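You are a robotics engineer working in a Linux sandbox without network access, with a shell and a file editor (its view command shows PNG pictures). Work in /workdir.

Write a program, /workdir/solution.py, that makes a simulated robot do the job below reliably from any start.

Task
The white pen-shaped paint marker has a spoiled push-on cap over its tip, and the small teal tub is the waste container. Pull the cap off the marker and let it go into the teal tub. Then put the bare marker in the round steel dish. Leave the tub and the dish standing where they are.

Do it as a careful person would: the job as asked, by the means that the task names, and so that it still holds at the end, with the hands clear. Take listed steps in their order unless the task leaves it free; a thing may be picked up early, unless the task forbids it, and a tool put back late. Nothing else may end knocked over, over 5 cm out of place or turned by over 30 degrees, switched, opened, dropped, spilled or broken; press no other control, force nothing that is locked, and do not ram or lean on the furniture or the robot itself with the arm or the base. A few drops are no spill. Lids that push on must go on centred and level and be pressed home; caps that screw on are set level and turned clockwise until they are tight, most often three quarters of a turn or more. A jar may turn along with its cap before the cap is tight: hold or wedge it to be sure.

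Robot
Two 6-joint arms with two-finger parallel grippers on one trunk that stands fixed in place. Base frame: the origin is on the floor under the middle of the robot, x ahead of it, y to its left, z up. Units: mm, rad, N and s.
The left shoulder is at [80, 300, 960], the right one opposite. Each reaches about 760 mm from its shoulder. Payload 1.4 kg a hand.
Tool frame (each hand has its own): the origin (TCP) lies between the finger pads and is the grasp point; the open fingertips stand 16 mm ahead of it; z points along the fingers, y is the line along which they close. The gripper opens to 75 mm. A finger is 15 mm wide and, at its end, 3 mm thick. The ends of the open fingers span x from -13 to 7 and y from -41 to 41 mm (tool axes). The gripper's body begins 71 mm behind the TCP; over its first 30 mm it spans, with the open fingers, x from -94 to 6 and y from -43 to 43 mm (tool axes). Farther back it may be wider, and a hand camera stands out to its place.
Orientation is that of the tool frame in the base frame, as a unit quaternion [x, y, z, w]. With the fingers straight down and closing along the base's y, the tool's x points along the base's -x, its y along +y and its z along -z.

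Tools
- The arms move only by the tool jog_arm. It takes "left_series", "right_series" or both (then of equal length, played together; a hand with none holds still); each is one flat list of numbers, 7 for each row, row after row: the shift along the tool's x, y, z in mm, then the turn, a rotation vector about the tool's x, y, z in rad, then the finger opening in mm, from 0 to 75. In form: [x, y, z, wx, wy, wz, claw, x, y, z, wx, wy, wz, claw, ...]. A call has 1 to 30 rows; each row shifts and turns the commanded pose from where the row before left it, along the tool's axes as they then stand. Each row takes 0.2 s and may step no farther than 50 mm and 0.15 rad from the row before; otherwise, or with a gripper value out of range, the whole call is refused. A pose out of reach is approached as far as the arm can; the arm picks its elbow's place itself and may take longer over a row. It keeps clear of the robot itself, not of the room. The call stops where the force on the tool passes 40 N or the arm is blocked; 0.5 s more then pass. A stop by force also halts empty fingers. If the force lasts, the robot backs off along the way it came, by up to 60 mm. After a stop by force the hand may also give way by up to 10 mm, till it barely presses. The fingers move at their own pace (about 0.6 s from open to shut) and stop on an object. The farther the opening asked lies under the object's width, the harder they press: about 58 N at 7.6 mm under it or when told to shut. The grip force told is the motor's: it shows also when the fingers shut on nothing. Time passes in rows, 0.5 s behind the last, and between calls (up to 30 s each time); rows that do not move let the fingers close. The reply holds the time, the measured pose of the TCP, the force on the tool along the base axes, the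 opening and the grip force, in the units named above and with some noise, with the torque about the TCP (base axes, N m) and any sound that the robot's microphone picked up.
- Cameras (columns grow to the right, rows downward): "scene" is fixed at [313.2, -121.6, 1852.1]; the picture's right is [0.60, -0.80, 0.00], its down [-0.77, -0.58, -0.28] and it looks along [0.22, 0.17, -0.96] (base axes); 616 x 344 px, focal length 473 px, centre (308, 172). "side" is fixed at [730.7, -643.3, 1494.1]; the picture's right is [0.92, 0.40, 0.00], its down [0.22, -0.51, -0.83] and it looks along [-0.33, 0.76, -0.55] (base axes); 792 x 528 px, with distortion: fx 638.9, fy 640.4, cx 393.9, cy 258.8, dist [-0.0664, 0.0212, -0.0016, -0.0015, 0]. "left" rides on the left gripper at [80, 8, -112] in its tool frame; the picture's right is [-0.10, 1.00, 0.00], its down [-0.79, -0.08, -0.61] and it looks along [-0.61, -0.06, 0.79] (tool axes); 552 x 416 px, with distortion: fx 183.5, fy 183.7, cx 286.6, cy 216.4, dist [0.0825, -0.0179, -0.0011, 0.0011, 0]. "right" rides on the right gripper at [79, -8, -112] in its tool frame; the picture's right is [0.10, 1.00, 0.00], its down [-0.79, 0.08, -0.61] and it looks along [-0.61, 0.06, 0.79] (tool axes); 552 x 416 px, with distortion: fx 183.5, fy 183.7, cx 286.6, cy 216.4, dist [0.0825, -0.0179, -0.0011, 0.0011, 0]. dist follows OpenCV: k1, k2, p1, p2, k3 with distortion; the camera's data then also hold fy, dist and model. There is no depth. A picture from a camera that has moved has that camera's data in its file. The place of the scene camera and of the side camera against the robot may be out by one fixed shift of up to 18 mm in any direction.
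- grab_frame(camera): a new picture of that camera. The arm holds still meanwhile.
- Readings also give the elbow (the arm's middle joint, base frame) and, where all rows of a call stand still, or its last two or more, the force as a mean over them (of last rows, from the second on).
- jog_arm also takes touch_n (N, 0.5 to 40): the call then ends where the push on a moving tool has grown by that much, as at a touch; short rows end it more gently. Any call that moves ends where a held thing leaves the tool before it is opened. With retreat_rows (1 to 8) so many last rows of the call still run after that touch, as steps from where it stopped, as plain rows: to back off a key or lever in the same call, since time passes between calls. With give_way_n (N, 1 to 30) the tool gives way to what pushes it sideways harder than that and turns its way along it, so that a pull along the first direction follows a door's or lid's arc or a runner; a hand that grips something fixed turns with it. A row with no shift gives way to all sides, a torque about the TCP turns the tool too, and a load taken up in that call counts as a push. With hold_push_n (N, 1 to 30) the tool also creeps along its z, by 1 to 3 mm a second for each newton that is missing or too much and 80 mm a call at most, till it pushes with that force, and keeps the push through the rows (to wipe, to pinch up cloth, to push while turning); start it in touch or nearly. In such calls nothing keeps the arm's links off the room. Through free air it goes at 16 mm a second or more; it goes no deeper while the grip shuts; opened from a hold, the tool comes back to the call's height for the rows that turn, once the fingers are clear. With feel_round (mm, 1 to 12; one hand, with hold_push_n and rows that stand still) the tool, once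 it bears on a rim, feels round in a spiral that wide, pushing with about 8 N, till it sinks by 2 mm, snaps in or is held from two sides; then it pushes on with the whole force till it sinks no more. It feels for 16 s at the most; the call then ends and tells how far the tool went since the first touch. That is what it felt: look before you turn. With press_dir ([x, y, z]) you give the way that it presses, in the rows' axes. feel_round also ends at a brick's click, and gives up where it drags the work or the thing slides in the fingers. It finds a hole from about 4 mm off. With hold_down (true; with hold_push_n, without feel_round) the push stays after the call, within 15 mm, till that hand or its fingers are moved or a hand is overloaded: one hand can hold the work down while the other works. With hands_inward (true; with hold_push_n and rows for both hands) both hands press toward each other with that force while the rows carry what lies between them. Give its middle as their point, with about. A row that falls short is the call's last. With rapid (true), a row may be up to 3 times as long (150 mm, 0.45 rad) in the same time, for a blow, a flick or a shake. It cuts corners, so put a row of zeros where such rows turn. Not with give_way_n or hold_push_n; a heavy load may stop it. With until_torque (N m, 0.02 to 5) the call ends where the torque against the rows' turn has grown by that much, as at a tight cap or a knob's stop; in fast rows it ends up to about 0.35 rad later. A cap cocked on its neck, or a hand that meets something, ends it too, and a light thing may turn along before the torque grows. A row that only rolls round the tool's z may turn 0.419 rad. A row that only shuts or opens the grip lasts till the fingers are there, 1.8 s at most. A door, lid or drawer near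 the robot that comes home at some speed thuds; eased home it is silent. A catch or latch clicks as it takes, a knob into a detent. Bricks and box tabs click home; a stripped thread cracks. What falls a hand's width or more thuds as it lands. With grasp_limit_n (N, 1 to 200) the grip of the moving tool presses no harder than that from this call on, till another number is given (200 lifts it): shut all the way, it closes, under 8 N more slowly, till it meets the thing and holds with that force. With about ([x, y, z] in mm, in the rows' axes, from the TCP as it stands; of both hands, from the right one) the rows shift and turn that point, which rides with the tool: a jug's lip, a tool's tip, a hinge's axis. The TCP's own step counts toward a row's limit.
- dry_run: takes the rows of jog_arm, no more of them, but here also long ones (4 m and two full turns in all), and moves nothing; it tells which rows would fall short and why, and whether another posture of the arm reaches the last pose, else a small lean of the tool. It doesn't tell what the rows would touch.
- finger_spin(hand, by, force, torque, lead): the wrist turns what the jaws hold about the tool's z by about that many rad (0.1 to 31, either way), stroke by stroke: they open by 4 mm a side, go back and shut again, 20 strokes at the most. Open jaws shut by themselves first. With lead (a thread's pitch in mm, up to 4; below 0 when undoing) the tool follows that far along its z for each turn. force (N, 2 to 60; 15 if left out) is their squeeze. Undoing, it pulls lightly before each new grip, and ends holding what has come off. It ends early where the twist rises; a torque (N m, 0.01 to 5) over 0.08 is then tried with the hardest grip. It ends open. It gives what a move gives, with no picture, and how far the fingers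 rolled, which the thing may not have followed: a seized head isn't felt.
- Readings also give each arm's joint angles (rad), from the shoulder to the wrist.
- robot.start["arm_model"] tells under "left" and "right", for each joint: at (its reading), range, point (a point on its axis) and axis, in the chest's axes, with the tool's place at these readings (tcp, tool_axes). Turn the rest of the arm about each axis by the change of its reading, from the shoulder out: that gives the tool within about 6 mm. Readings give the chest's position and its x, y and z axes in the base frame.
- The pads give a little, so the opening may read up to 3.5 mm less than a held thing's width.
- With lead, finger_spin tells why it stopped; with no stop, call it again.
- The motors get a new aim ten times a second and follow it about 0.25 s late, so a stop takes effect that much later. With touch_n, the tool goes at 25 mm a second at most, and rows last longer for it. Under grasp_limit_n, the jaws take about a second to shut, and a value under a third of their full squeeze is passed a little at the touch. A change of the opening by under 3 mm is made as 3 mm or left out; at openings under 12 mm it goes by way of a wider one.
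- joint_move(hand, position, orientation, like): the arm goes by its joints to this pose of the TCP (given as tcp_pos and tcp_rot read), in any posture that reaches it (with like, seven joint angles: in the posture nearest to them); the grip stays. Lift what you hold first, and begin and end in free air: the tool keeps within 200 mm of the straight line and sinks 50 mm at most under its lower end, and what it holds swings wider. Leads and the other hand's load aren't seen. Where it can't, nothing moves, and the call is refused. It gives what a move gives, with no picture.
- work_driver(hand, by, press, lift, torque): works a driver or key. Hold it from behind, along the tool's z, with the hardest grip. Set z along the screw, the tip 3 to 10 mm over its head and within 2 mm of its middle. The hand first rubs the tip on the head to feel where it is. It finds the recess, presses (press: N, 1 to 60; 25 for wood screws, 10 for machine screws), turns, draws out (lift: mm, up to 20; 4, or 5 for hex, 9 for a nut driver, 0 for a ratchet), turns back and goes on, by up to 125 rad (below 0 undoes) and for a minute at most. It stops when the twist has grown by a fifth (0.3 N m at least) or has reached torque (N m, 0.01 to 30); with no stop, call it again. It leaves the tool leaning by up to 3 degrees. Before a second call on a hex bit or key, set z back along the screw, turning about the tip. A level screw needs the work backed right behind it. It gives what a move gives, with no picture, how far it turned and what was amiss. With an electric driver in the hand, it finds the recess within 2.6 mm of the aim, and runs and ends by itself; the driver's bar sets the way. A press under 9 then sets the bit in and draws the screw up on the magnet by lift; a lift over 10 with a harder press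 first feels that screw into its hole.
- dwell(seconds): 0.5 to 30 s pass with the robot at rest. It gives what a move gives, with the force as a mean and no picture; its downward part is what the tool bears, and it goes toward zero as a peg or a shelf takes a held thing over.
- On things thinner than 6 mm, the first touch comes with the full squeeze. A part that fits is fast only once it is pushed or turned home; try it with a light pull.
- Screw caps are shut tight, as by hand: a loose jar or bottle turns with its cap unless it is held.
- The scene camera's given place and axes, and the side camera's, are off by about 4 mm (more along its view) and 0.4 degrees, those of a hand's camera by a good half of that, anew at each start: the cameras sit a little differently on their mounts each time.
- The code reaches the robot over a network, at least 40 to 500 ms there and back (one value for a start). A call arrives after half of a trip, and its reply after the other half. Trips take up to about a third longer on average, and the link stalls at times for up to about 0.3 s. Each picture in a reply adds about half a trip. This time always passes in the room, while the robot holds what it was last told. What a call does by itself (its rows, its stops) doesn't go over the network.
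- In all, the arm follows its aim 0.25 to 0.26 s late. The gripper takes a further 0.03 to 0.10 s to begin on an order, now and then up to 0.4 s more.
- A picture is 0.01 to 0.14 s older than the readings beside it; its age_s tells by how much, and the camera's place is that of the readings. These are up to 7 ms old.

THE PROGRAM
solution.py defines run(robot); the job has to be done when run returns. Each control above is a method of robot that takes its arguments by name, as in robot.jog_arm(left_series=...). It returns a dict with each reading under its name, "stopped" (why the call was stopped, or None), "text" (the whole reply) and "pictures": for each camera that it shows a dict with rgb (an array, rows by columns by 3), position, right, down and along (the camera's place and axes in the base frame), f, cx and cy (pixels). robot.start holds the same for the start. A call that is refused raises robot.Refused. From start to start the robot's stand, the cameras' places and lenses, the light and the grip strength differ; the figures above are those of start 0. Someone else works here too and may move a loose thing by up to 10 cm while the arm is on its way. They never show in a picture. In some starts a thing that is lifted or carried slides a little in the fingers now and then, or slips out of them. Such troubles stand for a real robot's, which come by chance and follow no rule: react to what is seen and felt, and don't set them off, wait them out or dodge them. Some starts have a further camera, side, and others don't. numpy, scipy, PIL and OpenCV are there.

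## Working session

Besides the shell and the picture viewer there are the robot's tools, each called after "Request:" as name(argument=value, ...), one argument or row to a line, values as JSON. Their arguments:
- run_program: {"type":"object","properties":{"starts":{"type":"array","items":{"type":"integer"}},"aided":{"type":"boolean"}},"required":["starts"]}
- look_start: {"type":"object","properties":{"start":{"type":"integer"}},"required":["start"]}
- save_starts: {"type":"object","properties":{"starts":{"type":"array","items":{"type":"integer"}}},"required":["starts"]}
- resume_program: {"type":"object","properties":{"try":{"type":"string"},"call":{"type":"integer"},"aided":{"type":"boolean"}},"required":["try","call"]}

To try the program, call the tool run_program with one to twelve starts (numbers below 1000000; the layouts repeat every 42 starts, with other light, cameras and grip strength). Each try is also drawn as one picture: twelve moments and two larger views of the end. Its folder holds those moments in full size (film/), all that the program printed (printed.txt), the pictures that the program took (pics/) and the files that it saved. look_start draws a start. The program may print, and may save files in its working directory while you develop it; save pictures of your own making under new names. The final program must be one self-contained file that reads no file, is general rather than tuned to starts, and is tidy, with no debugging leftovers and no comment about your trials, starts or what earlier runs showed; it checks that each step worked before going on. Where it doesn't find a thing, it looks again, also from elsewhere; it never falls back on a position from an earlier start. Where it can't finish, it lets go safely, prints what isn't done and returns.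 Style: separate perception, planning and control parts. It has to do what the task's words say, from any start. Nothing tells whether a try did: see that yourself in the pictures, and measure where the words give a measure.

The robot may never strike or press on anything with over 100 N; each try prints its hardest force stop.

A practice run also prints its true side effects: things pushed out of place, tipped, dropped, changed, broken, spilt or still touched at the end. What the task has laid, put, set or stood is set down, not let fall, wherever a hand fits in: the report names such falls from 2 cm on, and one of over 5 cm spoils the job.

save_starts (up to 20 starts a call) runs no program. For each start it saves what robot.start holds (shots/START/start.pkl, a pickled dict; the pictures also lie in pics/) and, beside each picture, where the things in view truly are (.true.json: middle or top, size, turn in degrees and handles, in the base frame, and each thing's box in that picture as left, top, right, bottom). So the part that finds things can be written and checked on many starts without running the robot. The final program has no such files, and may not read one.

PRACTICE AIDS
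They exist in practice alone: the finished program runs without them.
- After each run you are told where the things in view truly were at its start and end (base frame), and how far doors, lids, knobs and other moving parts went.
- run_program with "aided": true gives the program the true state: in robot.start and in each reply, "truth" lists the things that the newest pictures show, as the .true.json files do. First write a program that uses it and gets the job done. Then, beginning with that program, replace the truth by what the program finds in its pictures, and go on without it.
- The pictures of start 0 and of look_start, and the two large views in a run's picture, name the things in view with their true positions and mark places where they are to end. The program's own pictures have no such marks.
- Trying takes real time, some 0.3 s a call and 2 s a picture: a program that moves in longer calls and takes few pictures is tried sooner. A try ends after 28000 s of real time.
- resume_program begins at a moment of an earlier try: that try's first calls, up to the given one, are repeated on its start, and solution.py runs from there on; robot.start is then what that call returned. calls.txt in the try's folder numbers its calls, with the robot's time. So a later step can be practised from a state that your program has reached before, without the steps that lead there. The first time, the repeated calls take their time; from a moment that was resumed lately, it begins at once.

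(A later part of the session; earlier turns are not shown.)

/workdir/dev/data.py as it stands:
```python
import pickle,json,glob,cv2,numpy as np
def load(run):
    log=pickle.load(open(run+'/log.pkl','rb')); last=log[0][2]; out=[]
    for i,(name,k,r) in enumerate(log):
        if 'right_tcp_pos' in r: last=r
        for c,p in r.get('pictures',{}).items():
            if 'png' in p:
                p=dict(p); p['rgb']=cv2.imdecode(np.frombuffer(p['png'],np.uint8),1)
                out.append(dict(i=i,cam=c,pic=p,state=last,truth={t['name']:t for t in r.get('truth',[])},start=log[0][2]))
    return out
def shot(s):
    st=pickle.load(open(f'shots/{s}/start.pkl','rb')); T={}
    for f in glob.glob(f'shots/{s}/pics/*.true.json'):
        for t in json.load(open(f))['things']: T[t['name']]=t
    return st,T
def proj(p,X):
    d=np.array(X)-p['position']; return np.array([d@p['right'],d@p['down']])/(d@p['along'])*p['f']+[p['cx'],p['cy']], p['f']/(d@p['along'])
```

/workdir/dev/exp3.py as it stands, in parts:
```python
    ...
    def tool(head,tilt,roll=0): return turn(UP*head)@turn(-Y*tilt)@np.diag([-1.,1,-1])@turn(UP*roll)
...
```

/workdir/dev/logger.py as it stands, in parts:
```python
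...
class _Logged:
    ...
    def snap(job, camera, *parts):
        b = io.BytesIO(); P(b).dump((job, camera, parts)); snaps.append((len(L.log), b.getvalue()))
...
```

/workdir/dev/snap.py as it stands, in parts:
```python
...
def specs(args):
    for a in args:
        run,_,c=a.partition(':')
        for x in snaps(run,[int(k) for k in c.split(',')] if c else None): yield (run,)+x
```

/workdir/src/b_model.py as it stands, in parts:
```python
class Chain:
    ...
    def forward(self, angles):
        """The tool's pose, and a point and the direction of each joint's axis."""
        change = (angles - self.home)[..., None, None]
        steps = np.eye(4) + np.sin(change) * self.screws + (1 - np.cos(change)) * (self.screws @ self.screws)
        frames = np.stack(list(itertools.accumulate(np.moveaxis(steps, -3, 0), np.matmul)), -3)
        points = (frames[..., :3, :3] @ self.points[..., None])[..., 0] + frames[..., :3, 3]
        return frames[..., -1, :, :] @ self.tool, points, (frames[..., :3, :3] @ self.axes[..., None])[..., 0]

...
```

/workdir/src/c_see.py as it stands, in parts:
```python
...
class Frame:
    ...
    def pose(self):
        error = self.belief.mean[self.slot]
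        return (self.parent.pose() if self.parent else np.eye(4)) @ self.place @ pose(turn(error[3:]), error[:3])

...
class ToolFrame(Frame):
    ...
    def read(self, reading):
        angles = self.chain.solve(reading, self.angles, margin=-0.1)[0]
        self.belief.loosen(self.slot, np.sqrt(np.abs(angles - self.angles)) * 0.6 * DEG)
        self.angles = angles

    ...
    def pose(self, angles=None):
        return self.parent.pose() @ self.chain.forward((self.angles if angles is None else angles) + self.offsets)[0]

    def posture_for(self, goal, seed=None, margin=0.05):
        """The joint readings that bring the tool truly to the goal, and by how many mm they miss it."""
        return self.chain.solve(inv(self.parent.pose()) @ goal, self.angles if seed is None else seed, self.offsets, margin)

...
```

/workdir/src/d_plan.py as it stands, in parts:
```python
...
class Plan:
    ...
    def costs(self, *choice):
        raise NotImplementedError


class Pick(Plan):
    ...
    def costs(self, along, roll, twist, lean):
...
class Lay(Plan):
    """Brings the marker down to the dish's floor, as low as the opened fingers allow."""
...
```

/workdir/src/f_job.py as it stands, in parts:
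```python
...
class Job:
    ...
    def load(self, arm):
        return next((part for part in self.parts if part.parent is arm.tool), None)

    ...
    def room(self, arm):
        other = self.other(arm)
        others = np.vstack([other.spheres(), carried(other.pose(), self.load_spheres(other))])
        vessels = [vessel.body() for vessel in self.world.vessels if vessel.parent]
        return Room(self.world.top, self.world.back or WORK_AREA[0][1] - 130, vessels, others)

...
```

```bash
cd /workdir && cat src/e_move.py src/f_job.py
```

```text
# ======================================================================================
# Control
# ======================================================================================

class Setback(Exception):
    """A step did not go as planned."""


def reading_of(reply, side):
    return pose(Rotation.from_quat(reply[side + "_tcp_rot"]).as_matrix(), reply[side + "_tcp_pos"])


class Arm:
    def __init__(self, robot, side, belief):
        self.side = side
        self.chain = Chain(robot.start, side)
        self.tool = ToolFrame(belief, self.chain)
        mount = inv(reading_of(robot.start, side)) @ given_pose(robot.start["pictures"][side])
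        self.camera = Frame(belief, self.tool, mount, doubts(1.5, 0.2))
        self.read(robot.start)
        self.aim, self.opening = self.tool.angles, OPEN
        self.way_out = None     # the shift that takes the hand clear, while it is in a tight place

    def read(self, reply):
        self.tool.read(reading_of(reply, self.side))
        self.width = reply[self.side + "_gripper_width"]

    @property
    def holding(self):
        return self.opening == 0 and 7 < self.width < 22

    def pose(self):
        return self.tool.pose()

    def spheres(self, angles=None, opening=None):
        angles = self.tool.angles if angles is None else angles
        return arm_spheres(self.chain, angles + self.tool.offsets, self.width if opening is None else opening)

    def rows_for(self, aims):
        poses = self.chain.forward(np.vstack([self.aim, aims]))[0]
        steps = inv(poses[:-1]) @ poses[1:]
        return np.column_stack([gap(np.eye(4), steps), np.full(len(aims), self.opening)])

    def line_to(self, goal, count):
        """Aims that carry the tool straight to the goal, if it trails them as it does now."""
        start = self.pose()
        poses = stepped(start, np.outer(np.arange(1, count + 1) / count, gap(start, goal)))
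        postures = self.tool.posture_for(poses, margin=0.0)[0] + self.aim - self.tool.angles
        return np.clip(postures, *self.chain.limits.T)


class Rig:
    """Both arms; every reply keeps the readings of both up to date."""

    def __init__(self, robot, belief):
        self.robot = robot
        self.arms = {side: Arm(robot, side, belief) for side in SIDES}
        self.fixed = {name: Frame(belief, None, given_pose(picture), doubts(10, 0.4))
                      for name, picture in robot.start["pictures"].items() if name not in SIDES}
        self.popped = False

    def view(self, camera):
        picture = self.robot.grab_frame(camera=camera)["pictures"][camera]
        arm = self.arms.get(camera)
        if arm:
            arm.tool.read(given_pose(picture) @ inv(arm.camera.place))
        blockers = np.vstack([each.spheres() for each in self.arms.values()])
        return View(picture, arm.camera if arm else self.fixed[camera], blockers)

    def jog(self, aims):
        """Sends the arms through their lists of aims (joint angles); tells whether they got through."""
        try:
            reply = self.robot.jog_arm(**{arm.side + "_series": arm.rows_for(postures).ravel().tolist()
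                                          for arm, postures in aims.items()})
        except self.robot.Refused as refusal:
            raise Setback(f"a move was refused ({refusal})") from None
        fell_short = reply["stopped"] or "out of reach" in reply["text"]
        self.popped |= "pop" in str(reply.get("heard"))
        for arm in self.arms.values():
            arm.read(reply)
            if arm in aims:
                arm.aim = arm.tool.angles if fell_short else aims[arm][-1]
        for arm in self.arms.values():
            if arm.opening == 0 and not arm.holding:
                raise Setback(f"the {arm.side} hand has no hold")
        return not fell_short

    def swing(self, arm, postures):
        """Moves joint by joint through the postures, easing in and out; then lets the soft arm stop swaying."""
        for end in postures:
            poses = arm.chain.forward(np.linspace(arm.aim, end, 21))[0]
            rows = 20 * np.max(norm(gap(poses[:-1], poses[1:]).reshape(-1, 2, 3), axis=2) / [22, 0.08])
            legs = int(rows / 24) + 1
            ease = np.r_[(1 - np.cos(np.linspace(0, np.pi, int(rows / legs) + 4)[1:])) / 2, np.ones(3)]
            for stop in np.linspace(arm.aim, end, legs + 1)[1:]:
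                if not self.jog({arm: arm.aim + np.outer(ease, stop - arm.aim)}):
                    return False
        return True

    def slide(self, arm, goal, pace=10.0):
        step = gap(arm.pose(), goal)
        self.jog({arm: arm.line_to(goal, min(int(max(norm(step[:3]) / pace, norm(step[3:]) / 0.08)) + 1, 30))})

    def settle(self, arm, goal, within=2.0, tries=4):
        """Slides to the goal, and again to make up for the arm's lag."""
        for _ in range(tries):
            self.slide(arm, goal)
            miss = norm(gap(arm.pose(), goal)[:3])
            if miss < within:
                return
        if miss > within + 10:
            raise Setback(f"the {arm.side} hand stays {miss:.0f} mm off its goal")

    def grip(self, arm, opening):
        """Sets the fingers; 0 shuts them, and then there has to be a pen part between them."""
        arm.opening = opening
        self.jog({arm: arm.aim[None]})

    def withdraw(self, arm):
        if arm.way_out is not None:
            goal, arm.way_out = shifted(arm.pose(), arm.way_out), None
            self.slide(arm, goal, pace=12)

    def draw_apart(self, first, second, direction, distance):
        """Pulls the two hands away from each other, a little harder each time, till they have parted."""
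        def span():
            return (second.pose() - first.pose())[:3, 3] @ direction

        slack, goal = {arm: arm.aim for arm in (first, second)}, span() + distance
        for _ in range(14):
            self.jog({arm: arm.line_to(shifted(arm.pose(), way * 8 * direction), 2) for arm, way in ((first, -1), (second, 1))})
            if span() > goal:
                return
        self.jog({arm: np.linspace(arm.aim, aim, 12) for arm, aim in slack.items()})


# ======================================================================================
# The job
# ======================================================================================

def differ(first, second):
    """Whether a body lies so unlike it did that a plan for it has to be made anew."""
    return norm(first.origin - second.origin) > 20 or first.axis @ second.axis < np.cos(13 * DEG)


class Job:
    MOST_STEPS, MOST_SETBACKS = 40, 10

    def __init__(self, robot):
        self.world = World()
        self.rig = Rig(robot, self.world.belief)
        self.arms = list(self.rig.arms.values())
        self.marker, self.cap = self.world.marker, self.world.cap
        self.parts = [self.marker]      # the pen parts that still have to be dealt with
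        self.placed = set()             # those that were seen where they belong
        self.view = None

    # ---- what is where

    def holder(self, thing):
        return next((arm for arm in self.arms if thing.parent is arm.tool), None)

    def load(self, arm):
        return next((part for part in self.parts if part.parent is arm.tool), None)

    def other(self, arm):
        return self.arms[arm is self.arms[0]]

    def load_spheres(self, arm):
        return self.load(arm).body(arm.tool).spheres() if self.load(arm) else np.zeros((0, 4))

    def room(self, arm):
        other = self.other(arm)
        others = np.vstack([other.spheres(), carried(other.pose(), self.load_spheres(other))])
        vessels = [vessel.body() for vessel in self.world.vessels if vessel.parent]
        return Room(self.world.top, self.world.back or WORK_AREA[0][1] - 130, vessels, others)

    def look(self, camera, *parts):
        """Takes a picture, looks for the vessels and these parts in it, and returns what it shows."""
        self.view = self.rig.view(camera)
        return self.world.see_vessels(self.view) | self.world.see_parts(self.view, parts)

    def survey(self):
        """Finds the vessels and the parts that are in no hand, if need be from places along the bench."""
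        missing = {thing for thing in self.world.vessels + self.parts if not thing.held}
        stations = [(camera, None) for camera in [*self.rig.fixed, *SIDES]]
        stations += [(arm.side, goal) for arm in self.arms if not self.load(arm) for goal in lookouts(arm, self.room(arm))]
        for camera, goal in stations:
            if goal is not None:
                if not missing:
                    break
                self.stand_by(self.other(self.rig.arms[camera]))
                self.travel(self.rig.arms[camera], goal)
            missing -= self.take_stock(camera)
        for arm in self.arms:
            self.stand_by(arm)
        return missing

    def take_stock(self, camera):
        """Looks for all that lies about, and strikes off the parts that are in their vessels."""
        world = self.world
        self.view = view = self.rig.view(camera)
        seen = world.see_vessels(view)
        if self.cap in self.parts and not self.cap.held and world.tub in seen and white_area_in(view, world.tub.body()) > 40:
            self.strike_off(self.cap)
        seen |= world.see_parts(view, [part for part in self.parts if not part.held])
        if self.parts == [self.marker] and self.marker in seen and self.marker.shape is BARE and world.in_dish(self.marker.body()):
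            self.strike_off(self.marker)
        return seen | self.placed

    def strike_off(self, part):
        self.parts.remove(part)
        self.placed.add(part)

    # ---- moving

    def travel(self, arm, goal):
        self.rig.withdraw(arm)
        for _ in range(2):
            postures = route(arm, self.room(arm), goal, self.load_spheres(arm) + [0, 0, 0, 10])
            if postures and self.rig.swing(arm, postures):
                return
        raise Setback(f"the {arm.side} arm can't get through")

    def stand_by(self, arm):
        """Takes an arm out of the way: an empty hand is parked, a part is kept low over the bench."""
        goal = park_pose(arm)
        if self.load(arm):
            plan = Wait(arm, self.room(arm), self.load(arm))
            goal = plan.pose() if plan.possible else goal
        if norm(gap(arm.pose(), goal)[:3]) > 45:
            self.travel(arm, goal)

    def close_in(self, plan, distances, target):
        """Goes in by stages; at each, a picture corrects where the hand and its target are."""
        arm, seen = plan.arm, set()
        self.travel(arm, plan.pose(distances[0]))
        for stage, distance in enumerate(distances):
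            if stage:
                arm.way_out = plan.backed(plan.pose(), 80)[:3, 3] - plan.pose()[:3, 3]
                self.rig.settle(arm, plan.pose(distance), within=2 + distance / 15)
            before = plan.pose()
            if target in self.parts:
                seen |= self.look(arm.side, target)
            else:
                self.look("scene")
                seen |= self.look(arm.side)
            step = gap(before, plan.pose())
            if norm(step[:3]) > 12 + distance / 4 or norm(step[3:]) > 15 * DEG:
                raise Setback(f"the {target.shape.name} has moved")
            if stage and target not in seen:
                raise Setback(f"the {arm.side} camera does not show the {target.shape.name}")

    def release(self, arm, thing):
        self.rig.grip(arm, EASED)
        self.world.let_go(thing)
        self.rig.withdraw(arm)

    # ---- the steps

    def pick(self, thing):
        """Takes a pen part up from where it lies."""
        plan = min((Pick(arm, self.room(arm), thing) for arm in self.arms if not self.load(arm)), key=lambda each: each.cost)
        if not plan.possible:
            raise Setback(f"no hand can take the {thing.shape.name} where it lies")
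        arm, before = plan.arm, thing.body()
        arm.opening = plan.opening
        self.travel(arm, plan.pose(130))
        self.look("scene", thing)
        if thing not in self.look(arm.side, thing):
            raise Setback(f"the {arm.side} camera does not show the {thing.shape.name}")
        self.world.tell_ends(self.view, thing)
        if differ(thing.body(), before):
            return
        self.close_in(plan, (80, 45, 14), thing)
        self.rig.settle(arm, plan.pose(), within=3, tries=2)
        self.rig.slide(arm, shifted(plan.pose(), -8 * UP))
        self.rig.grip(arm, 0)
        thing.put(self.world.grasped(arm.tool, thing.body()))
        self.rig.withdraw(arm)
        self.look(arm.side, thing)

    def uncap(self):
        """The free hand grips the free end of the marker, and both hands draw apart along it."""
        holder = self.holder(self.marker)
        taker, before = self.other(holder), self.marker.body(holder.tool)
        self.stand_by(taker)
        plan = Meet(taker, self.room(taker), holder, self.marker)
        if not plan.possible:
            raise Setback("the hands can't meet")
        self.travel(holder, plan.holder_pose())
        self.look(holder.side, self.marker)
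        if differ(self.marker.body(holder.tool), before):
            return
        taker.opening = OPEN
        self.close_in(plan, (110, 45, 15), self.marker)
        self.rig.settle(taker, plan.pose())
        self.rig.grip(taker, 0)
        self.pull(*((holder, taker) if plan.by_cap else (taker, holder)))

    def pull(self, barrel_hand, cap_hand):
        whole = self.marker.body()
        barrel = self.world.grasped(barrel_hand.tool, Body(BARE, whole.origin, whole.axis))
        cap = self.world.grasped(cap_hand.tool, Body(CAP, whole.at(SEAM), whole.axis))
        still_on = {arm: self.world.grasped(arm.tool, whole) for arm in (barrel_hand, cap_hand)}
        self.rig.popped = False
        try:
            self.rig.draw_apart(barrel_hand, cap_hand, whole.axis, 50)
            if not self.rig.popped:
                self.rig.popped = self.looks_bare(barrel, still_on[cap_hand], barrel_hand)
        finally:
            if self.rig.popped:
                self.marker.put(barrel), self.cap.put(cap)
                self.parts.append(self.cap)
                barrel_hand.way_out = cap_hand.way_out = None
            else:
                keeper = cap_hand if cap_hand.holding else barrel_hand
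                self.marker.put(still_on[keeper])
                keeper.way_out, self.other(keeper).way_out = None, -90 * self.other(keeper).pose()[:3, 2]
        if not self.rig.popped:
            raise Setback("the cap has not come off")

    def looks_bare(self, bare, capped, arm):
        """Whether the barrel has gone with the hand that holds it, rather than slid through its fingers."""
        return adopt_best(self.rig.view(arm.side), self.marker, [bare, capped]).kept and self.marker.shape is BARE

    def bin_cap(self):
        arm, tub = self.holder(self.cap), self.world.tub
        self.stand_by(self.other(arm))
        self.look("scene")
        plan = Drop(arm, self.room(arm), tub, self.cap)
        if not plan.possible:
            raise Setback("the tub is out of reach")
        self.close_in(plan, (70, 20), tub)
        self.rig.settle(arm, plan.pose(), within=5, tries=3)
        self.release(arm, self.cap)
        self.cap.parent = None
        self.stand_by(arm)
        self.recheck()

    def lay_marker(self):
        arm, dish = self.holder(self.marker), self.world.dish
        self.stand_by(self.other(arm))
        self.look(arm.side, self.marker)
        plan = Lay(arm, self.room(arm), self.marker, dish)
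        if not plan.possible:
            raise Setback("the dish is out of reach")
        self.close_in(plan, (110, 80, 45), dish)
        self.rig.settle(arm, plan.pose(12), within=3)
        self.rig.settle(arm, plan.pose(1), within=2.5, tries=3)
        self.release(arm, self.marker)
        self.take_stock(arm.side)
        self.stand_by(arm)
        self.recheck()

    def recheck(self):
        """Surveys the bench; a cap that is nowhere to be seen does not hold up the rest of the job."""
        missing = self.survey()
        if self.cap in missing:
            self.parts.remove(self.cap)
        if missing - {self.cap}:
            raise Setback("not found: " + ", ".join(thing.shape.name for thing in missing))

    def recover(self):
        """Opens the hands that hold no part, takes both arms clear and looks afresh."""
        for arm in self.arms:
            if self.load(arm) and not arm.holding:
                self.load(arm).parent = None
            if not self.load(arm):
                arm.opening = max(arm.opening, EASED)
            self.world.belief.loosen(arm.tool.slot, 1.0 * DEG)
        for arm in sorted(self.arms, key=lambda each: each.holding):
            self.rig.grip(arm, arm.opening)
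            self.rig.withdraw(arm)
            self.stand_by(arm)
        self.recheck()

    def step(self):
        if self.cap in self.parts:
            return self.bin_cap() if self.cap.held else self.pick(self.cap)
        if not self.marker.held:
            return self.pick(self.marker)
        return self.lay_marker() if self.marker.shape is BARE else self.uncap()

    def put_away(self, arm):
        """Sets down on the bench whatever the hand still holds, and parks it."""
        for _ in range(2):
            with suppress(Setback):
                self.stand_by(arm)
            if not self.load(arm):
                return
            depth = headroom(arm, self.room(arm), self.load_spheres(arm))
            arm.way_out = 70 * UP
            with suppress(Setback):
                self.rig.settle(arm, shifted(arm.pose(), -depth * UP))
            with suppress(Setback):
                self.release(arm, self.load(arm))

    def do(self):
        action, setbacks = self.recover, 0
        for _ in range(self.MOST_STEPS):
            try:
                action()
                action = self.step
            except Setback as reason:
                print(f"Setback: {reason}.")
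                action, setbacks = self.recover, setbacks + 1
            if setbacks > self.MOST_SETBACKS or (not self.parts and action == self.step):
                break
        for arm in self.arms:
            self.put_away(arm)
        undone = ["the cap is still on the marker"] * (self.marker.shape is CAPPED)
        undone += ["the cap was not seen in the tub"] * (self.cap not in self.placed)
        undone += ["the marker was not seen in the dish"] * (self.marker not in self.placed)
        print(f"Not done: {'; '.join(undone)}." if undone else "Done: the cap is in the tub and the marker in the dish.")


def run(robot):
    Job(robot).do()
```

```bash
cd /workdir && cat dev/logger.py dev/sum.sh dev/calls.py dev/pics.py dev/snap.py dev/smoke.py; ls runs | tail -12
```

```text
FAULT = []


class _Logged:
    def __init__(self, robot):
        self._r = robot; self.start = robot.start; self.Refused = robot.Refused
        self.log = [('start', {}, self._slim(robot.start))]; self.T = {}; self.note(robot.start); self.t = 0; self.step = None
    def note(self, r):
        for t in r.get('truth', []):
            n = t['name']
            if n in ('paint marker', 'marker cap', 'teal wash tub', 'steel parts dish', 'red screwdriver'):
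                if n in self.T and n[0] in 'tsr' and np.abs(np.subtract(t['centre'], self.T[n])).max() > 1.5: print('  MOVED', n, self.T[n], t['centre'])
                self.T[n] = t['centre']
    def fault(self, k):
        if 'rng' not in vars(self):
            self.rng = np.random.default_rng(int(abs(self.start['left_tcp_pos'][0] * 1e3 + self.start['right_tcp_pos'][1] * 10)))
            self.kind = FAULT[self.rng.integers(len(FAULT))]; self.left = self.rng.integers(self.kind[2])
        step, side, _ = self.kind; key = side + '_series'
        if self.step == step and len(k) == 1 and key in k and k[key][6] == 0 and len(k[key]) > 35:
            self.left -= 1
            if self.left == -1:
                a = np.reshape(k[key], (-1, 7)); i = self.rng.integers(len(a) - 3); a = a[:i + 2].copy(); a[i:, 6] = 30
                a = np.vstack([a, np.zeros((2, 7))]); print('Setback injected', self.kind, i); return {key: a.ravel().tolist()}
        return k
    def _slim(self, r):
        r = dict(r)
        if 'pictures' in r:
            r['pictures'] = {c: dict(p) for c, p in r['pictures'].items()}
        return r
    def __getattr__(self, name):
        f = getattr(self._r, name)
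        def call(**k):
            if name == 'jog_arm' and FAULT: k = self.fault(k)
            r = f(**k); self.log.append((name, k, self._slim(r))); self.note(r); self.t = r.get('t', self.t)
            if name != 'grab_frame':
                x = [l for l in r['text'].splitlines() if not l.startswith(('t:', 'left_', 'right_', 'chest', 'left joints', 'right joints', 'stops so far'))]
                if x: print('  TEXT', len(self.log) - 1, [l[:90] for l in x])
            return r
        return call

_run = run
def run(robot):
    import pickle, contextlib, io, time
    np.set_printoptions(precision=0, suppress=True, linewidth=200)
    out = io.StringIO(); G = globals(); line = []
    with contextlib.redirect_stdout(out): L = _Logged(robot)
    def wrap(owner, name, after=None, before=None):
        f = owner[name] if isinstance(owner, dict) else getattr(owner, name)
        def g(*a, **k):
            if before: before(*a, **k)
            r = f(*a, **k)
            if after: after(r, *a, **k)
            return r
        owner.__setitem__(name, g) if isinstance(owner, dict) else setattr(owner, name, g)
    short = {'teal tub': 'tub', 'steel dish': 'dish', 'capped marker': 'mk', 'bare marker': 'bare', 'cap': 'cap'}
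    wrap(G, 'adopt_best', lambda m, v, t, gs, least=0: line.append('%s%s %.2f/%.1f/%.0f%s' % (short[t.shape.name], '*' * (len(gs) > 1), m.support, m.visible, m.surprise, '' if m.kept else '!')))
    wrap(Rig, 'view', before=lambda s, c: G.__setitem__('_cam', c))
    def seen(r, w, v, parts):
        s = ''; off = w.tub.body().at(35) - L.T['teal wash tub'] if 'teal wash tub' in L.T and w.tub.parent else 0
        for t, n, at in ((w.marker, 'paint marker', 55), (w.cap, 'marker cap', 20.5)):
            if t in parts and t.parent:
                b = t.body(); s += ' %s' % b.at(at)
                if n in L.T: s += 'e%s' % (b.at(at) - L.T[n] - off)
                if isinstance(t.parent, ToolFrame):
                    h = t.body(t.parent); s += 'h%.0f@%.0f' % (np.degrees(np.arctan2(h.axis[2], -h.axis[0])), h.cylindrical(PAD)[0])
        print(' %d %s: %s%s' % (len(L.log) - 1, G['_cam'][:2], ', '.join(line), s)); line.clear()
    wrap(World, 'see_parts', seen)
    wrap(Plan, '__init__', lambda r, p, *a: print('PLAN', type(p).__name__, p.arm.side, '%.1f' % p.cost, ' '.join('%.2f' % x if abs(x) < 4 else '%.0f' % x for x in p.choice)))
    wrap(G, 'white_area_in', lambda r, *a: print('  white area', r))
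    for n in ('pick', 'uncap', 'bin_cap', 'lay_marker', 'recover', 'put_away'):
        wrap(Job, n, before=lambda *a, n=n, **k: (setattr(L, 'step', n), print('STEP', n, 'call', len(L.log) - 1, 't', L.t)))
    wrap(Rig, 'grip', lambda r, rig, arm, w: print('  grip', arm.side, w, arm.width, arm.pose()[:3, 3]))
    snaps = []
    class P(pickle.Pickler):
        def persistent_id(s, o):
            if o is L: return 'robot'
            if isinstance(o, View): return 'view'
            if isinstance(o, Shape): return 'shape:' + o.name
            if isinstance(o, type) and G.get(o.__name__) is o and o.__module__ == Job.__module__: return 'class:' + o.__name__
        def reducer_override(s, o):
            t = type(o)
            if t.__module__ == Job.__module__ and G.get(t.__name__) is t: return object.__new__, (t,), dict(vars(o))
            return NotImplemented
    def snap(job, camera, *parts):
        b = io.BytesIO(); P(b).dump((job, camera, parts)); snaps.append((len(L.log), b.getvalue()))
    wrap(Job, 'look', before=snap); wrap(Job, 'take_stock', before=lambda j, c: snap(j, c, *[p for p in j.parts if not p.held]))
    try:
        with contextlib.redirect_stdout(out):
            _run(L)
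    except Exception:
        import traceback; t = traceback.format_exc(); out.write(t); print('CRASH', t.splitlines()[-1])
    finally:
        for _, _, r in L.log:
            for p in r.get('pictures', {}).values():
                if 'rgb' in p: p['png'] = cv2.imencode('.png', p.pop('rgb'))[1].tobytes()
        pickle.dump(L.log, open('log.pkl', 'wb')); pickle.dump(snaps, open('snaps.pkl', 'wb'))
        open('out.txt', 'w').write(out.getvalue())
        print(' | '.join(l[:110] for l in out.getvalue().splitlines() if l.startswith(('Setback', 'Done', 'Not', '  MOVED'))))
#!/bin/bash
# one line per start of a run: in-hand readings, stops, setbacks
for d in runs/$1_start*; do
  echo "$(basename $d): $(grep -oE 'h-?[0-9]+@-?[0-9]+' $d/out.txt | uniq | tr '\n' ' ') stops=$(grep -c 'passed its limit' $d/out.txt) short=$(grep -c 'out of reach' $d/out.txt) steps=$(grep -E '^STEP' $d/out.txt | awk '{printf substr($2,1,1)}')"
done
import pickle,sys,numpy as np
np.set_printoptions(precision=2,suppress=True,linewidth=200)
log=pickle.load(open(sys.argv[1]+'/log.pkl','rb'))
for i in range(int(sys.argv[2]),min(len(log),int(sys.argv[3])+1)):
    n,k,r=log[i]
    if n=='jog_arm':
        for s in ('left','right'):
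            if s+'_series' in k:
                a=np.reshape(k[s+'_series'],(-1,7)); print(i,r['t'],s[0],len(a),a[:,:6].sum(0),a[-1,6],'->',r[s+'_tcp_pos'],r[s+'_ft_force'],r[s+'_gripper_width'],np.array(r[s+'_joint angles'])[[0,1,3,4,5,6]])
import sys; sys.path.insert(0,'dev')
from data import load; from mont import mont
run,cols,scale=sys.argv[1],int(sys.argv[2]),float(sys.argv[3]); want=[int(a) for a in sys.argv[4:]]
L=[e for e in load(run) if e['i'] in want]
mont([e['pic']['rgb'][...,::-1].copy() for e in L],'dev/m1.png',cols,scale,[f"{e['i']} {e['cam']}" for e in L])
import os; os.environ['OMP_NUM_THREADS']=os.environ['OPENBLAS_NUM_THREADS']='1'
exec(open('dev/lib.py').read())
import io
class One:
    def __init__(s,r): s.r=r
    def grab_frame(s,camera): return s.r
class U(pickle.Unpickler):
    def persistent_load(s,p):
        if p.startswith('class:'): return globals()[p[6:]]
        if p.startswith('shape:'): return next(x for x in (CAPPED,BARE,CAP,TUB,DISH) if x.name==p[6:])
def snaps(run,calls=None):
    log=pickle.load(open(f'runs/{run}/log.pkl','rb')); T={}; Ts=[]
    for _,_,r in log: T={**T,**{t['name']:t for t in r.get('truth',[])}}; Ts.append(T)
    for i,b in pickle.load(open(f'runs/{run}/snaps.pkl','rb')):
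        if (calls and i not in calls) or i>=len(log): continue
        r=log[i][2]; job,cam,parts=U(io.BytesIO(b)).load(); p=r['pictures'][cam]; p['rgb']=cv2.imdecode(np.frombuffer(p['png'],np.uint8),1)
        job.rig.robot=One(r); yield i,job,cam,parts,p,Ts[i]
def true_axis(T):
    d=np.subtract(T['marker cap']['centre'],T['paint marker']['centre']); return unit(d) if abs(norm(d)-52)<3 else None
def zoom(view,rgb,body,z=6,size=(360,420)):
    im=cv2.resize(np.ascontiguousarray(rgb[...,::-1]),None,fx=z,fy=z,interpolation=cv2.INTER_CUBIC)
    e,sz,off,st,_=find_edges(view,body,2); P,ring=e.points,e.is_ring; off=off-view.frame.belief.mean[0]*~ring
    for (u,v),o,s_,k in zip((view.project(P)+0.5)*z-0.5,off,st,ring):
        cv2.circle(im,(int(round(u)),int(round(v))),2,(0,0,255) if abs(o)>1 else (0,255,0) if s_>0.6 else (0,200,255),-1 if not k else 1)
    return crop(im,view,body.at(body.shape.length*0.4),z,*size)
def specs(args):
    for a in args:
        run,_,c=a.partition(':')
        for x in snaps(run,[int(k) for k in c.split(',')] if c else None): yield (run,)+x
"""Runs solution.py against a kinematic dummy that repeats the start pictures."""
import os,sys,runpy,pickle,tempfile,numpy as np,cv2
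log=pickle.load(open('/workdir/runs/016_start100/log.pkl','rb'))
for _,_,r in log:
    for p in r.get('pictures',{}).values(): p['rgb']=cv2.imdecode(np.frombuffer(p['png'],np.uint8),1)
class End(BaseException): pass
class F:
    class Refused(Exception): pass
    start=log[0][2]; i=0
    def __getattr__(s,name):
        def call(**k):
            s.i+=1
            if s.i>14 or log[s.i][0]!=name: raise End(s.i)
            return log[s.i][2]
        return call
os.chdir(tempfile.mkdtemp())
try: runpy.run_path('/workdir/solution.py')['run'](F())
except End as e: print('smoke ok up to',e)
018_start114
018_start115
018_start116
018_start117
019_start105
019_start106
019_start112
019_start113
019_start114
019_start115
019_start116
019_start117
```

```bash
cd /workdir && grep -n -v "^\[" runs/019_start117/out.txt | cut -c1-220 | tail -70 | head -60
```

```text
79: 97 ri: tub 1.00/1.0/0, dish 0.64/0.7/0, bare 0.68/1.0/1 [592. -77. 906.]e[  7. -10. -17.]
80:STEP pick call 98 t 182.9
81:PLAN Pick left 18.9 63 0.52 0.35 0.72
82:PLAN Pick right 5.1 66 -0.07 3.14 0.77
83: 100 sc: tub 1.00/1.0/0, dish 0.97/1.0/1, bare 0.09/0.9/2!, bare* 0.63/0.9/1! [592. -77. 906.]e[  7. -10. -17.]
84: 101 ri: tub 1.00/0.9/0, dish 0.66/0.8/1, bare 0.09/1.0/0!, bare* 0.70/1.0/3 [586. -66. 906.]e[  1.   2. -17.]
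85:STEP pick call 101 t 189.5
86:PLAN Pick left 13.3 41 0.52 3.29 0.66
87:PLAN Pick right 3.1 48 -0.09 -0.00 0.78
88: 103 sc: bare* 0.00/0.0/0!, tub 1.00/1.0/0, dish 0.97/1.0/1, bare 0.52/0.8/7!, bare* 0.63/0.9/1! [586. -66. 906.]e[  1.   2. -17.]
89: 104 ri: tub 1.00/1.0/2, dish 0.61/1.0/1, bare 0.54/1.0/2!, bare* 0.66/1.0/3! [586. -65. 906.]e[  1.   3. -17.]
90:Setback: the right camera does not show the bare marker.
91:STEP recover call 104 t 196.4
92:  grip left 30.0 29.8 [ 382.  311. 1064.]
93:  grip right 44.04167788351619 44.2 [ 576. -201. 1035.]
94: 108 sc: tub 1.00/1.0/0, dish 0.96/1.0/1, bare 0.47/0.8/8!, bare* 0.62/0.9/1! [586. -65. 906.]e[  1.   3. -17.]
95: 109 si: tub 1.00/1.0/0, dish 0.97/1.0/0, bare 0.64/1.0/9 [584. -65. 906.]e[ -1.   2. -17.]
96: 110 le: tub 0.73/1.0/0, dish 0.92/1.0/0, bare 0.11/0.8/0! [584. -65. 906.]e[ -1.   2. -17.]
97: 111 ri: tub 1.00/1.0/0, dish 0.65/0.7/0, bare 0.18/1.0/0!, bare* 0.72/1.0/1 [592. -77. 906.]e[  7.  -9. -17.]
98:STEP pick call 112 t 210.5
99:PLAN Pick left 18.6 51 0.52 0.39 0.70
100:PLAN Pick right 5.1 63 -0.09 3.15 0.77
101: 114 sc: tub 1.00/1.0/0, dish 0.97/1.0/0, bare 0.33/0.9/12!, bare* 0.63/0.9/1! [592. -77. 906.]e[  7.  -9. -17.]
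102: 115 ri: tub 1.00/1.0/0, dish 0.65/0.8/1, bare 0.20/1.0/15!, bare* 0.74/1.0/3 [586. -65. 906.]e[  1.   3. -17.]
103:STEP pick call 115 t 216.9
104:PLAN Pick left 13.3 41 0.52 3.30 0.68
105:PLAN Pick right 2.9 50 -0.11 -0.00 0.74
106: 117 sc: bare* 0.00/0.0/0!, tub 1.00/1.0/0, dish 0.96/1.0/0, bare 0.46/0.8/9!, bare* 0.63/0.9/1! [586. -65. 906.]e[  1.   3. -17.]
107: 118 ri: tub 1.00/1.0/1, dish 0.62/0.9/1, bare 0.56/1.0/1 [585. -65. 906.]e[  0.   3. -17.]
108: 120 ri: bare* 0.00/0.0/0!, tub 1.00/0.9/1, bare 0.55/0.8/1!, bare* 0.73/0.9/1 [582. -59. 906.]e[ -3.   8. -17.]
109: 123 ri: tub 1.00/1.0/0, bare 0.44/1.0/3!, bare* 0.53/1.0/1! [582. -59. 906.]e[ -3.   8. -17.]
110: 126 ri: tub 0.94/0.8/0, bare 0.62/1.0/2 [582. -59. 906.]e[ -3.   8. -17.]
111:  grip right 0 16.3 [578. -68. 912.]
112: 131 ri: tub 1.00/1.0/6, bare 0.72/0.8/7!, bare* 0.99/0.7/15 [564. -87. 983.]e[ 0. -0.  1.]h25@54
113:STEP lay_marker call 131 t 242.1
114: 132 ri: tub 1.00/1.0/0, bare 0.99/0.7/1 [564. -87. 983.]e[-0. -1.  1.]h25@54
115:PLAN Lay right 15.0 0.18 0.41 0.27 0.56 -0.92
116: 134 sc: tub 1.00/0.6/0, dish 0.98/1.0/0
117: 135 ri: tub 1.00/1.0/1, dish 0.90/0.8/1
118:Setback: the right hand stays 70 mm off its goal.
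119:STEP recover call 139 t 260.5
120:  grip left 30.0 29.8 [ 382.  312. 1064.]
121:  grip right 0 16.3 [575.  32. 947.]
122:  MOVED steel parts dish [610.0, 60.0, 921.0] [578.0, 33.0, 939.0]
123:PLAN Wait right 1.4 -0.18 -0.03 18 -0.04 0.69 0.05
124:  MOVED steel parts dish [578.0, 33.0, 939.0] [539.0, -12.0, 921.0]
125:  MOVED steel parts dish [539.0, -12.0, 921.0] [543.0, -57.0, 921.0]
126: 146 sc: tub 1.00/1.0/0, dish 0.02/1.0/0!, dish 0.67/1.0/0!
127: 147 si: tub 1.00/1.0/0, dish 0.02/1.0/0!, dish 0.85/1.0/1
128: 148 le: tub 0.75/1.0/0, dish 0.87/1.0/1
129: 149 ri: tub 1.00/0.5/0
130:PLAN Wait right 1.4 -0.22 0.12 17 0.00 0.70 0.08
131:STEP lay_marker call 152 t 284.8
132: 153 ri: tub 1.00/0.4/1, bare 0.81/0.6/1 [ 627. -333.  950.]e[-3. -1. -0.]h25@54
133:PLAN Lay right 9.2 -0.32 0.35 0.00 -1.51 -2.39
134: 157 sc: tub 1.00/1.0/0, dish 0.56/1.0/0
135: 158 ri: tub 0.63/1.0/0, dish 0.99/0.7/3
136: 160 sc: tub 1.00/1.0/0, dish 0.59/0.7/1
137: 161 ri: tub 0.45/0.9/1!, tub 0.21/0.9/1!, dish 0.81/1.0/2
138: 165 sc: tub 0.99/1.0/0, dish 0.55/0.7/1!, dish 0.59/0.7/0!
```

```bash
cd /workdir && python dev/calls.py runs/019_start117 128 146; grep -n TEXT runs/019_start117/out.txt | tail -8 | cut -c1-250; python - <<'E'
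import pickle,numpy as np
log=pickle.load(open('runs/019_start117/log.pkl','rb'))
for i in (133,136,137,138,139):
    print(i,log[i][2]['text'][:100].replace('\n',' | '), '...', log[i][2]['stopped'])
print(log[136][2]['text'])
E
```

```text
128 238.2 r 2 [ 7.54  0.34  7.22  0.01 -0.   -0.01] 44.17636721424295 -> [571.9, -59.1, 922.2] [-4.6, -2.1, 4.3] 44.2 [ 0.33  0.79  1.08  0.69  1.02 -0.83]
129 239.8 r 1 [-0.  0.  0.  0.  0. -0.] 0.0 -> [571.5, -58.8, 920.8] [1.2, -0.6, 4.6] 16.3 [ 0.33  0.79  1.09  0.68  1.01 -0.83]
130 242.1 r 8 [-39.67  -6.21 -80.25   0.     0.    -0.  ] 0.0 -> [560.5, -81.8, 980.2] [-5.1, -0.1, -3.4] 16.3 [ 0.3   0.75  0.89  0.97  1.01 -0.87]
133 250.6 r 22 [-71.8   -4.35  15.24   0.54  -0.14   1.07] 0.0 -> [616.6, -45.5, 1034.5] [-6.8, -3.8, -3.4] 16.3 [0.41 0.82 0.68 0.76 1.61 0.36]
136 254.3 r 11 [73.71 80.34 33.77 -0.08  0.12 -0.08] 0.0 -> [573.7, 43.2, 981.6] [-6.9, -4.9, -3.0] 16.3 [0.57 0.89 0.71 0.73 1.61 0.38]
137 256.0 r 5 [ 28.66 -11.05  16.36   0.04   0.09  -0.01] 0.0 -> [567.4, 39.7, 955.7] [-9.6, -6.9, -1.4] 16.3 [0.57 0.94 0.68 0.79 1.61 0.39]
138 258.2 r 8 [-6.7   2.57 -4.29 -0.01 -0.02 -0.  ] 0.0 -> [567.8, 40.4, 956.5] [2.7, -0.1, 2.2] 16.3 [0.57 0.93 0.69 0.78 1.61 0.39]
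139 260.5 r 8 [-3.93  1.03 -3.09 -0.   -0.01 -0.  ] 0.0 -> [569.9, 40.7, 957.7] [-5.5, -3.9, -3.6] 16.3 [0.57 0.93 0.71 0.76 1.61 0.39]
140 261.4 l 1 [ 0.  0.  0. -0. -0.  0.] 30.0 -> [378.3, 321.3, 1062.7] [0.5, 0.3, 0.7] 29.8 [-0.05 -0.08  1.61  1.11  1.57 -0.12]
141 262.2 r 1 [ 0. -0.  0.  0.  0. -0.] 0.0 -> [569.2, 41.3, 957.4] [-2.9, -2.2, -1.3] 16.3 [0.58 0.93 0.71 0.76 1.61 0.38]
142 264.5 r 8 [ 79.22 -32.48 -11.6    0.14   0.33  -0.02] 0.0 -> [523.0, 12.6, 933.0] [1.2, 0.8, 1.6] 16.3 [0.58 0.94 0.68 1.03 1.62 0.38]
143 268.2 r 10 [-37.18 -79.65 -39.1    0.04  -0.09   0.13] 0.0 -> [534.7, -70.9, 955.8] [6.7, 4.0, 2.4] 16.3 [0.43 0.79 0.84 1.04 1.6  0.37]
144 272.3 r 17 [ -97.87 -228.97   -2.12    0.23   -0.27    0.2 ] 0.0 -> [601.2, -313.8, 986.6] [4.9, 0.7, 0.4] 16.3 [-0.01  0.64  1.04  0.8   1.68  0.19]
145 274.6 r 8 [13.5   2.43 53.96  0.    0.   -0.  ] 0.0 -> [626.0, -315.8, 954.0] [0.5, 1.4, 2.1] 16.3 [-0.01  0.72  1.06  0.67  1.68  0.18]
25:  TEXT 43 ['heard: pop']
34:  TEXT 59 ['heard: thud']
133 t: 250.6 | left_tcp_pos: [378.4, 321.2, 1062.8] | left_tcp_rot: [0.031, 0.967, 0.02, 0.251] | left_ft_forc ... None
136 t: 254.3 | left_tcp_pos: [378.3, 321.4, 1062.7] | left_tcp_rot: [0.031, 0.967, 0.02, 0.251] | left_ft_forc ... None
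137 t: 256.0 | left_tcp_pos: [378.3, 321.3, 1062.7] | left_tcp_rot: [0.031, 0.967, 0.02, 0.251] | left_ft_forc ... None
138 t: 258.2 | left_tcp_pos: [378.3, 321.3, 1062.7] | left_tcp_rot: [0.031, 0.967, 0.02, 0.251] | left_ft_forc ... None
139 t: 260.5 | left_tcp_pos: [378.3, 321.4, 1062.7] | left_tcp_rot: [0.031, 0.967, 0.02, 0.251] | left_ft_forc ... None
t: 254.3
left_tcp_pos: [378.3, 321.4, 1062.7]
left_tcp_rot: [0.031, 0.967, 0.02, 0.251]
left_ft_force: [0.4, 0.1, 0.3]
left_wrist_torque: [-0.03, -0.02, 0.04]
left_gripper_width: 29.8
left_grip_force: 0.0
left_joint angles: [-0.052, -0.084, 0.0, 1.611, 1.107, 1.567, -0.117]
left_elbow: [58.1, 299.9, 1222.9]
right_tcp_pos: [573.7, 43.2, 981.6]
right_tcp_rot: [-0.079, 0.916, 0.165, 0.357]
right_ft_force: [-6.9, -4.9, -3.0]
right_wrist_torque: [-0.02, -0.13, 0.02]
right_gripper_width: 16.3
right_grip_force: 53.4
right_joint angles: [0.572, 0.892, 0.0, 0.714, 0.73, 1.611, 0.384]
right_elbow: [249.1, -178.1, 1126.0]
right joints allow a turn about the tool's z of: [1.571, -2.443]
chest position: [-0.1, -0.1, 960.1]
chest axes: [[1.0, 0.0, 0.0], [0.0, 1.0, 0.0], [0.0, 0.0, 1.0]]
```

```bash
cd /workdir && cat dev/lib.py | head -20; cat > dev/t1.py <<'E'
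exec(open('dev/snap.py').read())
np.set_printoptions(precision=2,suppress=True,linewidth=200)
for run,i,job,cam,parts,p,T in specs(['019_start117:134']):
    arm=job.rig.arms['right']; print(arm.chain.limits.T); print('ready',arm.chain.ready,'offs',arm.tool.offsets)
    plan=Lay.__new__(Lay); plan.arm=arm; plan.room=job.room(arm); plan.thing=job.marker; plan.dish=job.world.dish
    plan.choice=np.array([0.18,0.41,0.27,0.56,-0.92])
    print('cost',plan.costs(*plan.choice[:,None]))
    for d in (0,20,45,70,80,90,110):
        g=plan.pose(d); a,m=arm.tool.posture_for(g,arm.chain.ready); a2,m2=arm.tool.posture_for(g)
        print(d,g[:3,3],g[:3,2],a,m,'|',a2,m2)
E
python dev/t1.py
```

```text
import sys,glob,time; sys.path.insert(0,'dev')
exec(''.join(open(f).read() for f in sorted(glob.glob('src/*.py'))))
from data import load,shot; from mont import mont
import pickle
np.set_printoptions(precision=1,suppress=True,linewidth=200)
def truths(T):
    B={}
    if 'teal wash tub' in T: B['tub']=resting(TUB,T['teal wash tub']['centre'])
    if 'steel parts dish' in T: B['dish']=resting(DISH,T['steel parts dish']['centre'])
    if 'paint marker' in T and 'marker cap' in T:
        m=np.array(T['paint marker']['centre']); d=np.array(T['marker cap']['centre'])-m
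        if abs(np.linalg.norm(d)-52)<3:
            a=unit(d)
            if abs(m[2]-909)<1.1: a=heading(np.radians(T['paint marker']['yaw']+90)); m[2]=908.7
            B['marker']=Body(CAPPED,m-55*a,a)
    return B
def draw(view,rgb,bodies,z=2,col=(0,0,255),im=None,gamma=1):
    if im is None:
        im=cv2.resize(np.ascontiguousarray((255*(rgb[...,::-1]/255)**gamma).astype(np.uint8)),None,fx=z,fy=z,interpolation=cv2.INTER_CUBIC)
        m=cv2.resize(view.depth,None,fx=z,fy=z,interpolation=0)<5e3; im[m]=im[m]*0.9+np.array([0,15,0])
[[-2.58 -1.54  0.34 -1.54  0.03 -2.06]
 [ 3.02  2.06  3.05  1.54  3.11  2.06]]
ready [ 0.01  0.62  1.13  0.54  1.58 -0.  ] offs [-0.01  0.03 -0.02  0.02  0.01 -0.03]
cost [14.97]
0 [614.84  54.08 929.59] [ 0.67  0.37 -0.64] [0.57 1.   0.74 0.49 1.6  0.38] 0.004931318520583977 | [0.57 1.   0.74 0.49 1.6  0.38] 0.0030034563797502263
20 [609.45  51.09 950.69] [ 0.67  0.37 -0.64] [0.57 0.96 0.72 0.55 1.61 0.38] 0.005890095950798548 | [0.57 0.96 0.72 0.55 1.61 0.38] 0.002466193532521499
45 [602.7   47.36 977.05] [ 0.67  0.37 -0.64] [0.57 0.93 0.68 0.63 1.61 0.38] 0.010996791092167859 | [0.57 0.93 0.68 0.63 1.61 0.38] 0.005425461367642497
70 [ 595.96   43.62 1003.42] [ 0.67  0.37 -0.64] [0.57 0.92 0.59 0.72 1.61 0.38] 0.004358743200638574 | [0.57 0.92 0.59 0.72 1.61 0.38] 0.009326918199026186
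80 [ 593.26   42.12 1013.97] [ 0.67  0.37 -0.64] [0.57 0.93 0.53 0.77 1.61 0.38] 0.0120466807294327 | [0.57 0.93 0.54 0.77 1.61 0.38] 0.028266683405742288
90 [ 590.56   40.63 1024.52] [ 0.67  0.37 -0.64] [0.57 0.94 0.46 0.83 1.61 0.38] 0.012692623823060805 | [0.57 0.94 0.46 0.83 1.61 0.38] 0.0262065222207446
110 [ 585.17   37.64 1045.61] [ 0.67  0.37 -0.64] [0.57 0.93 0.39 0.9  1.61 0.38] 2.485999309892835 | [0.57 0.93 0.39 0.9  1.61 0.38] 2.485999309892963
```

```bash
cd /workdir && cat > dev/t1.py <<'E'
exec(open('dev/snap.py').read())
np.set_printoptions(precision=2,suppress=True,linewidth=200)
for run,i,job,cam,parts,p,T in specs(['019_start117:118,126,131,132,134,146,153']):
    arm=job.rig.arms['right']; print(i,'aim',arm.aim,'angles',arm.tool.angles, arm.chain.forward(arm.aim)[0][:3,3], arm.chain.forward(arm.tool.angles)[0][:3,3])
log=pickle.load(open('runs/019_start117/log.pkl','rb'))
print(log[133][2]['text'][-500:])
print(np.reshape(log[133][1]['right_series'],(-1,7)))
E
python dev/t1.py
```

```text
118 aim [ 0.27  0.73  0.62  1.19  1.05 -0.79] angles [ 0.11  0.69  0.74  1.14  1.06 -0.81] [ 554.21 -103.72 1058.23] [ 573.8 -190.6 1042.5]
126 aim [ 0.49  0.81  0.94  0.78  1.02 -0.79] angles [ 0.33  0.78  1.04  0.75  1.02 -0.83] [534.38  24.26 949.87] [570.9 -64.  933.7]
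131 aim [ 0.46  0.77  0.76  1.02  1.   -0.85] angles [ 0.3   0.75  0.89  0.97  1.01 -0.87] [ 528.1     0.06 1011.76] [560.5 -81.8 980.2]
132 aim [ 0.46  0.77  0.76  1.02  1.   -0.85] angles [ 0.3   0.75  0.9   0.96  1.01 -0.86] [ 528.1     0.06 1011.76] [559.87 -81.66 980.85]
134 aim [0.57 0.93 0.39 0.9  1.61 0.38] angles [0.41 0.82 0.68 0.77 1.61 0.36] [ 577.53   44.53 1056.29] [ 616.59  -45.5  1034.5 ]
146 aim [0.15 0.73 1.01 0.69 1.68 0.22] angles [-0.01  0.72  1.06  0.67  1.68  0.19] [ 626.6  -222.18  963.03] [ 626.   -315.8   954.01]
153 aim [0.14 0.72 1.04 0.66 1.65 0.21] angles [-0.02  0.71  1.1   0.63  1.67  0.17] [ 626.96 -224.3   960.07] [ 624.2 -322.9  946.9]
616.6, -45.5, 1034.5]
right_tcp_rot: [-0.018, 0.904, 0.145, 0.402]
right_ft_force: [-6.8, -3.8, -3.4]
right_mean force: [-7.21, -3.67, -3.24]
right_wrist_torque: [0.01, -0.06, 0.05]
right_gripper_width: 16.3
right_grip_force: 52.7
right_joint angles: [0.414, 0.817, 0.0, 0.679, 0.764, 1.607, 0.356]
right_elbow: [254.0, -215.0, 1140.9]
right joints allow a turn about the tool's z of: [1.571, -2.443]
chest position: [-0.1, -0.1, 960.1]
chest axes: [[1.0, 0.0, 0.0], [0.0, 1.0, 0.0], [0.0, 0.0, 1.0]]
[[-0.18 -0.32  0.09  0.    0.    0.01  0.  ]
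 [-0.56 -0.95  0.25  0.01  0.01  0.02  0.  ]
 [-1.02 -1.52  0.42  0.02  0.01  0.03  0.  ]
 [-1.6  -1.99  0.59  0.03  0.01  0.04  0.  ]
 [-2.33 -2.31  0.76  0.03  0.01  0.06  0.  ]
 [-3.18 -2.44  0.92  0.04  0.01  0.07  0.  ]
 [-4.11 -2.33  1.08  0.04  0.    0.07  0.  ]
 [-5.03 -1.99  1.21  0.05 -0.    0.08  0.  ]
 [-5.85 -1.44  1.31  0.05 -0.01  0.09  0.  ]
 [-6.49 -0.72  1.36  0.05 -0.01  0.09  0.  ]
 [-6.85  0.08  1.36  0.05 -0.02  0.09  0.  ]
 [-6.9   0.85  1.3   0.04 -0.02  0.09  0.  ]
 [-6.62  1.5   1.19  0.04 -0.02  0.08  0.  ]
 [-6.05  1.94  1.04  0.03 -0.03  0.07  0.  ]
 [-5.23  2.12  0.86  0.02 -0.02  0.06  0.  ]
 [-4.22  2.02  0.67  0.02 -0.02  0.05  0.  ]
 [-3.08  1.67  0.48  0.01 -0.02  0.04  0.  ]
 [-1.87  1.1   0.28  0.01 -0.01  0.02  0.  ]
 [-0.62  0.39  0.1   0.   -0.    0.01  0.  ]
 [ 0.    0.   -0.   -0.   -0.   -0.    0.  ]
 [ 0.    0.   -0.   -0.   -0.   -0.    0.  ]
 [ 0.    0.   -0.   -0.   -0.   -0.    0.  ]]
```

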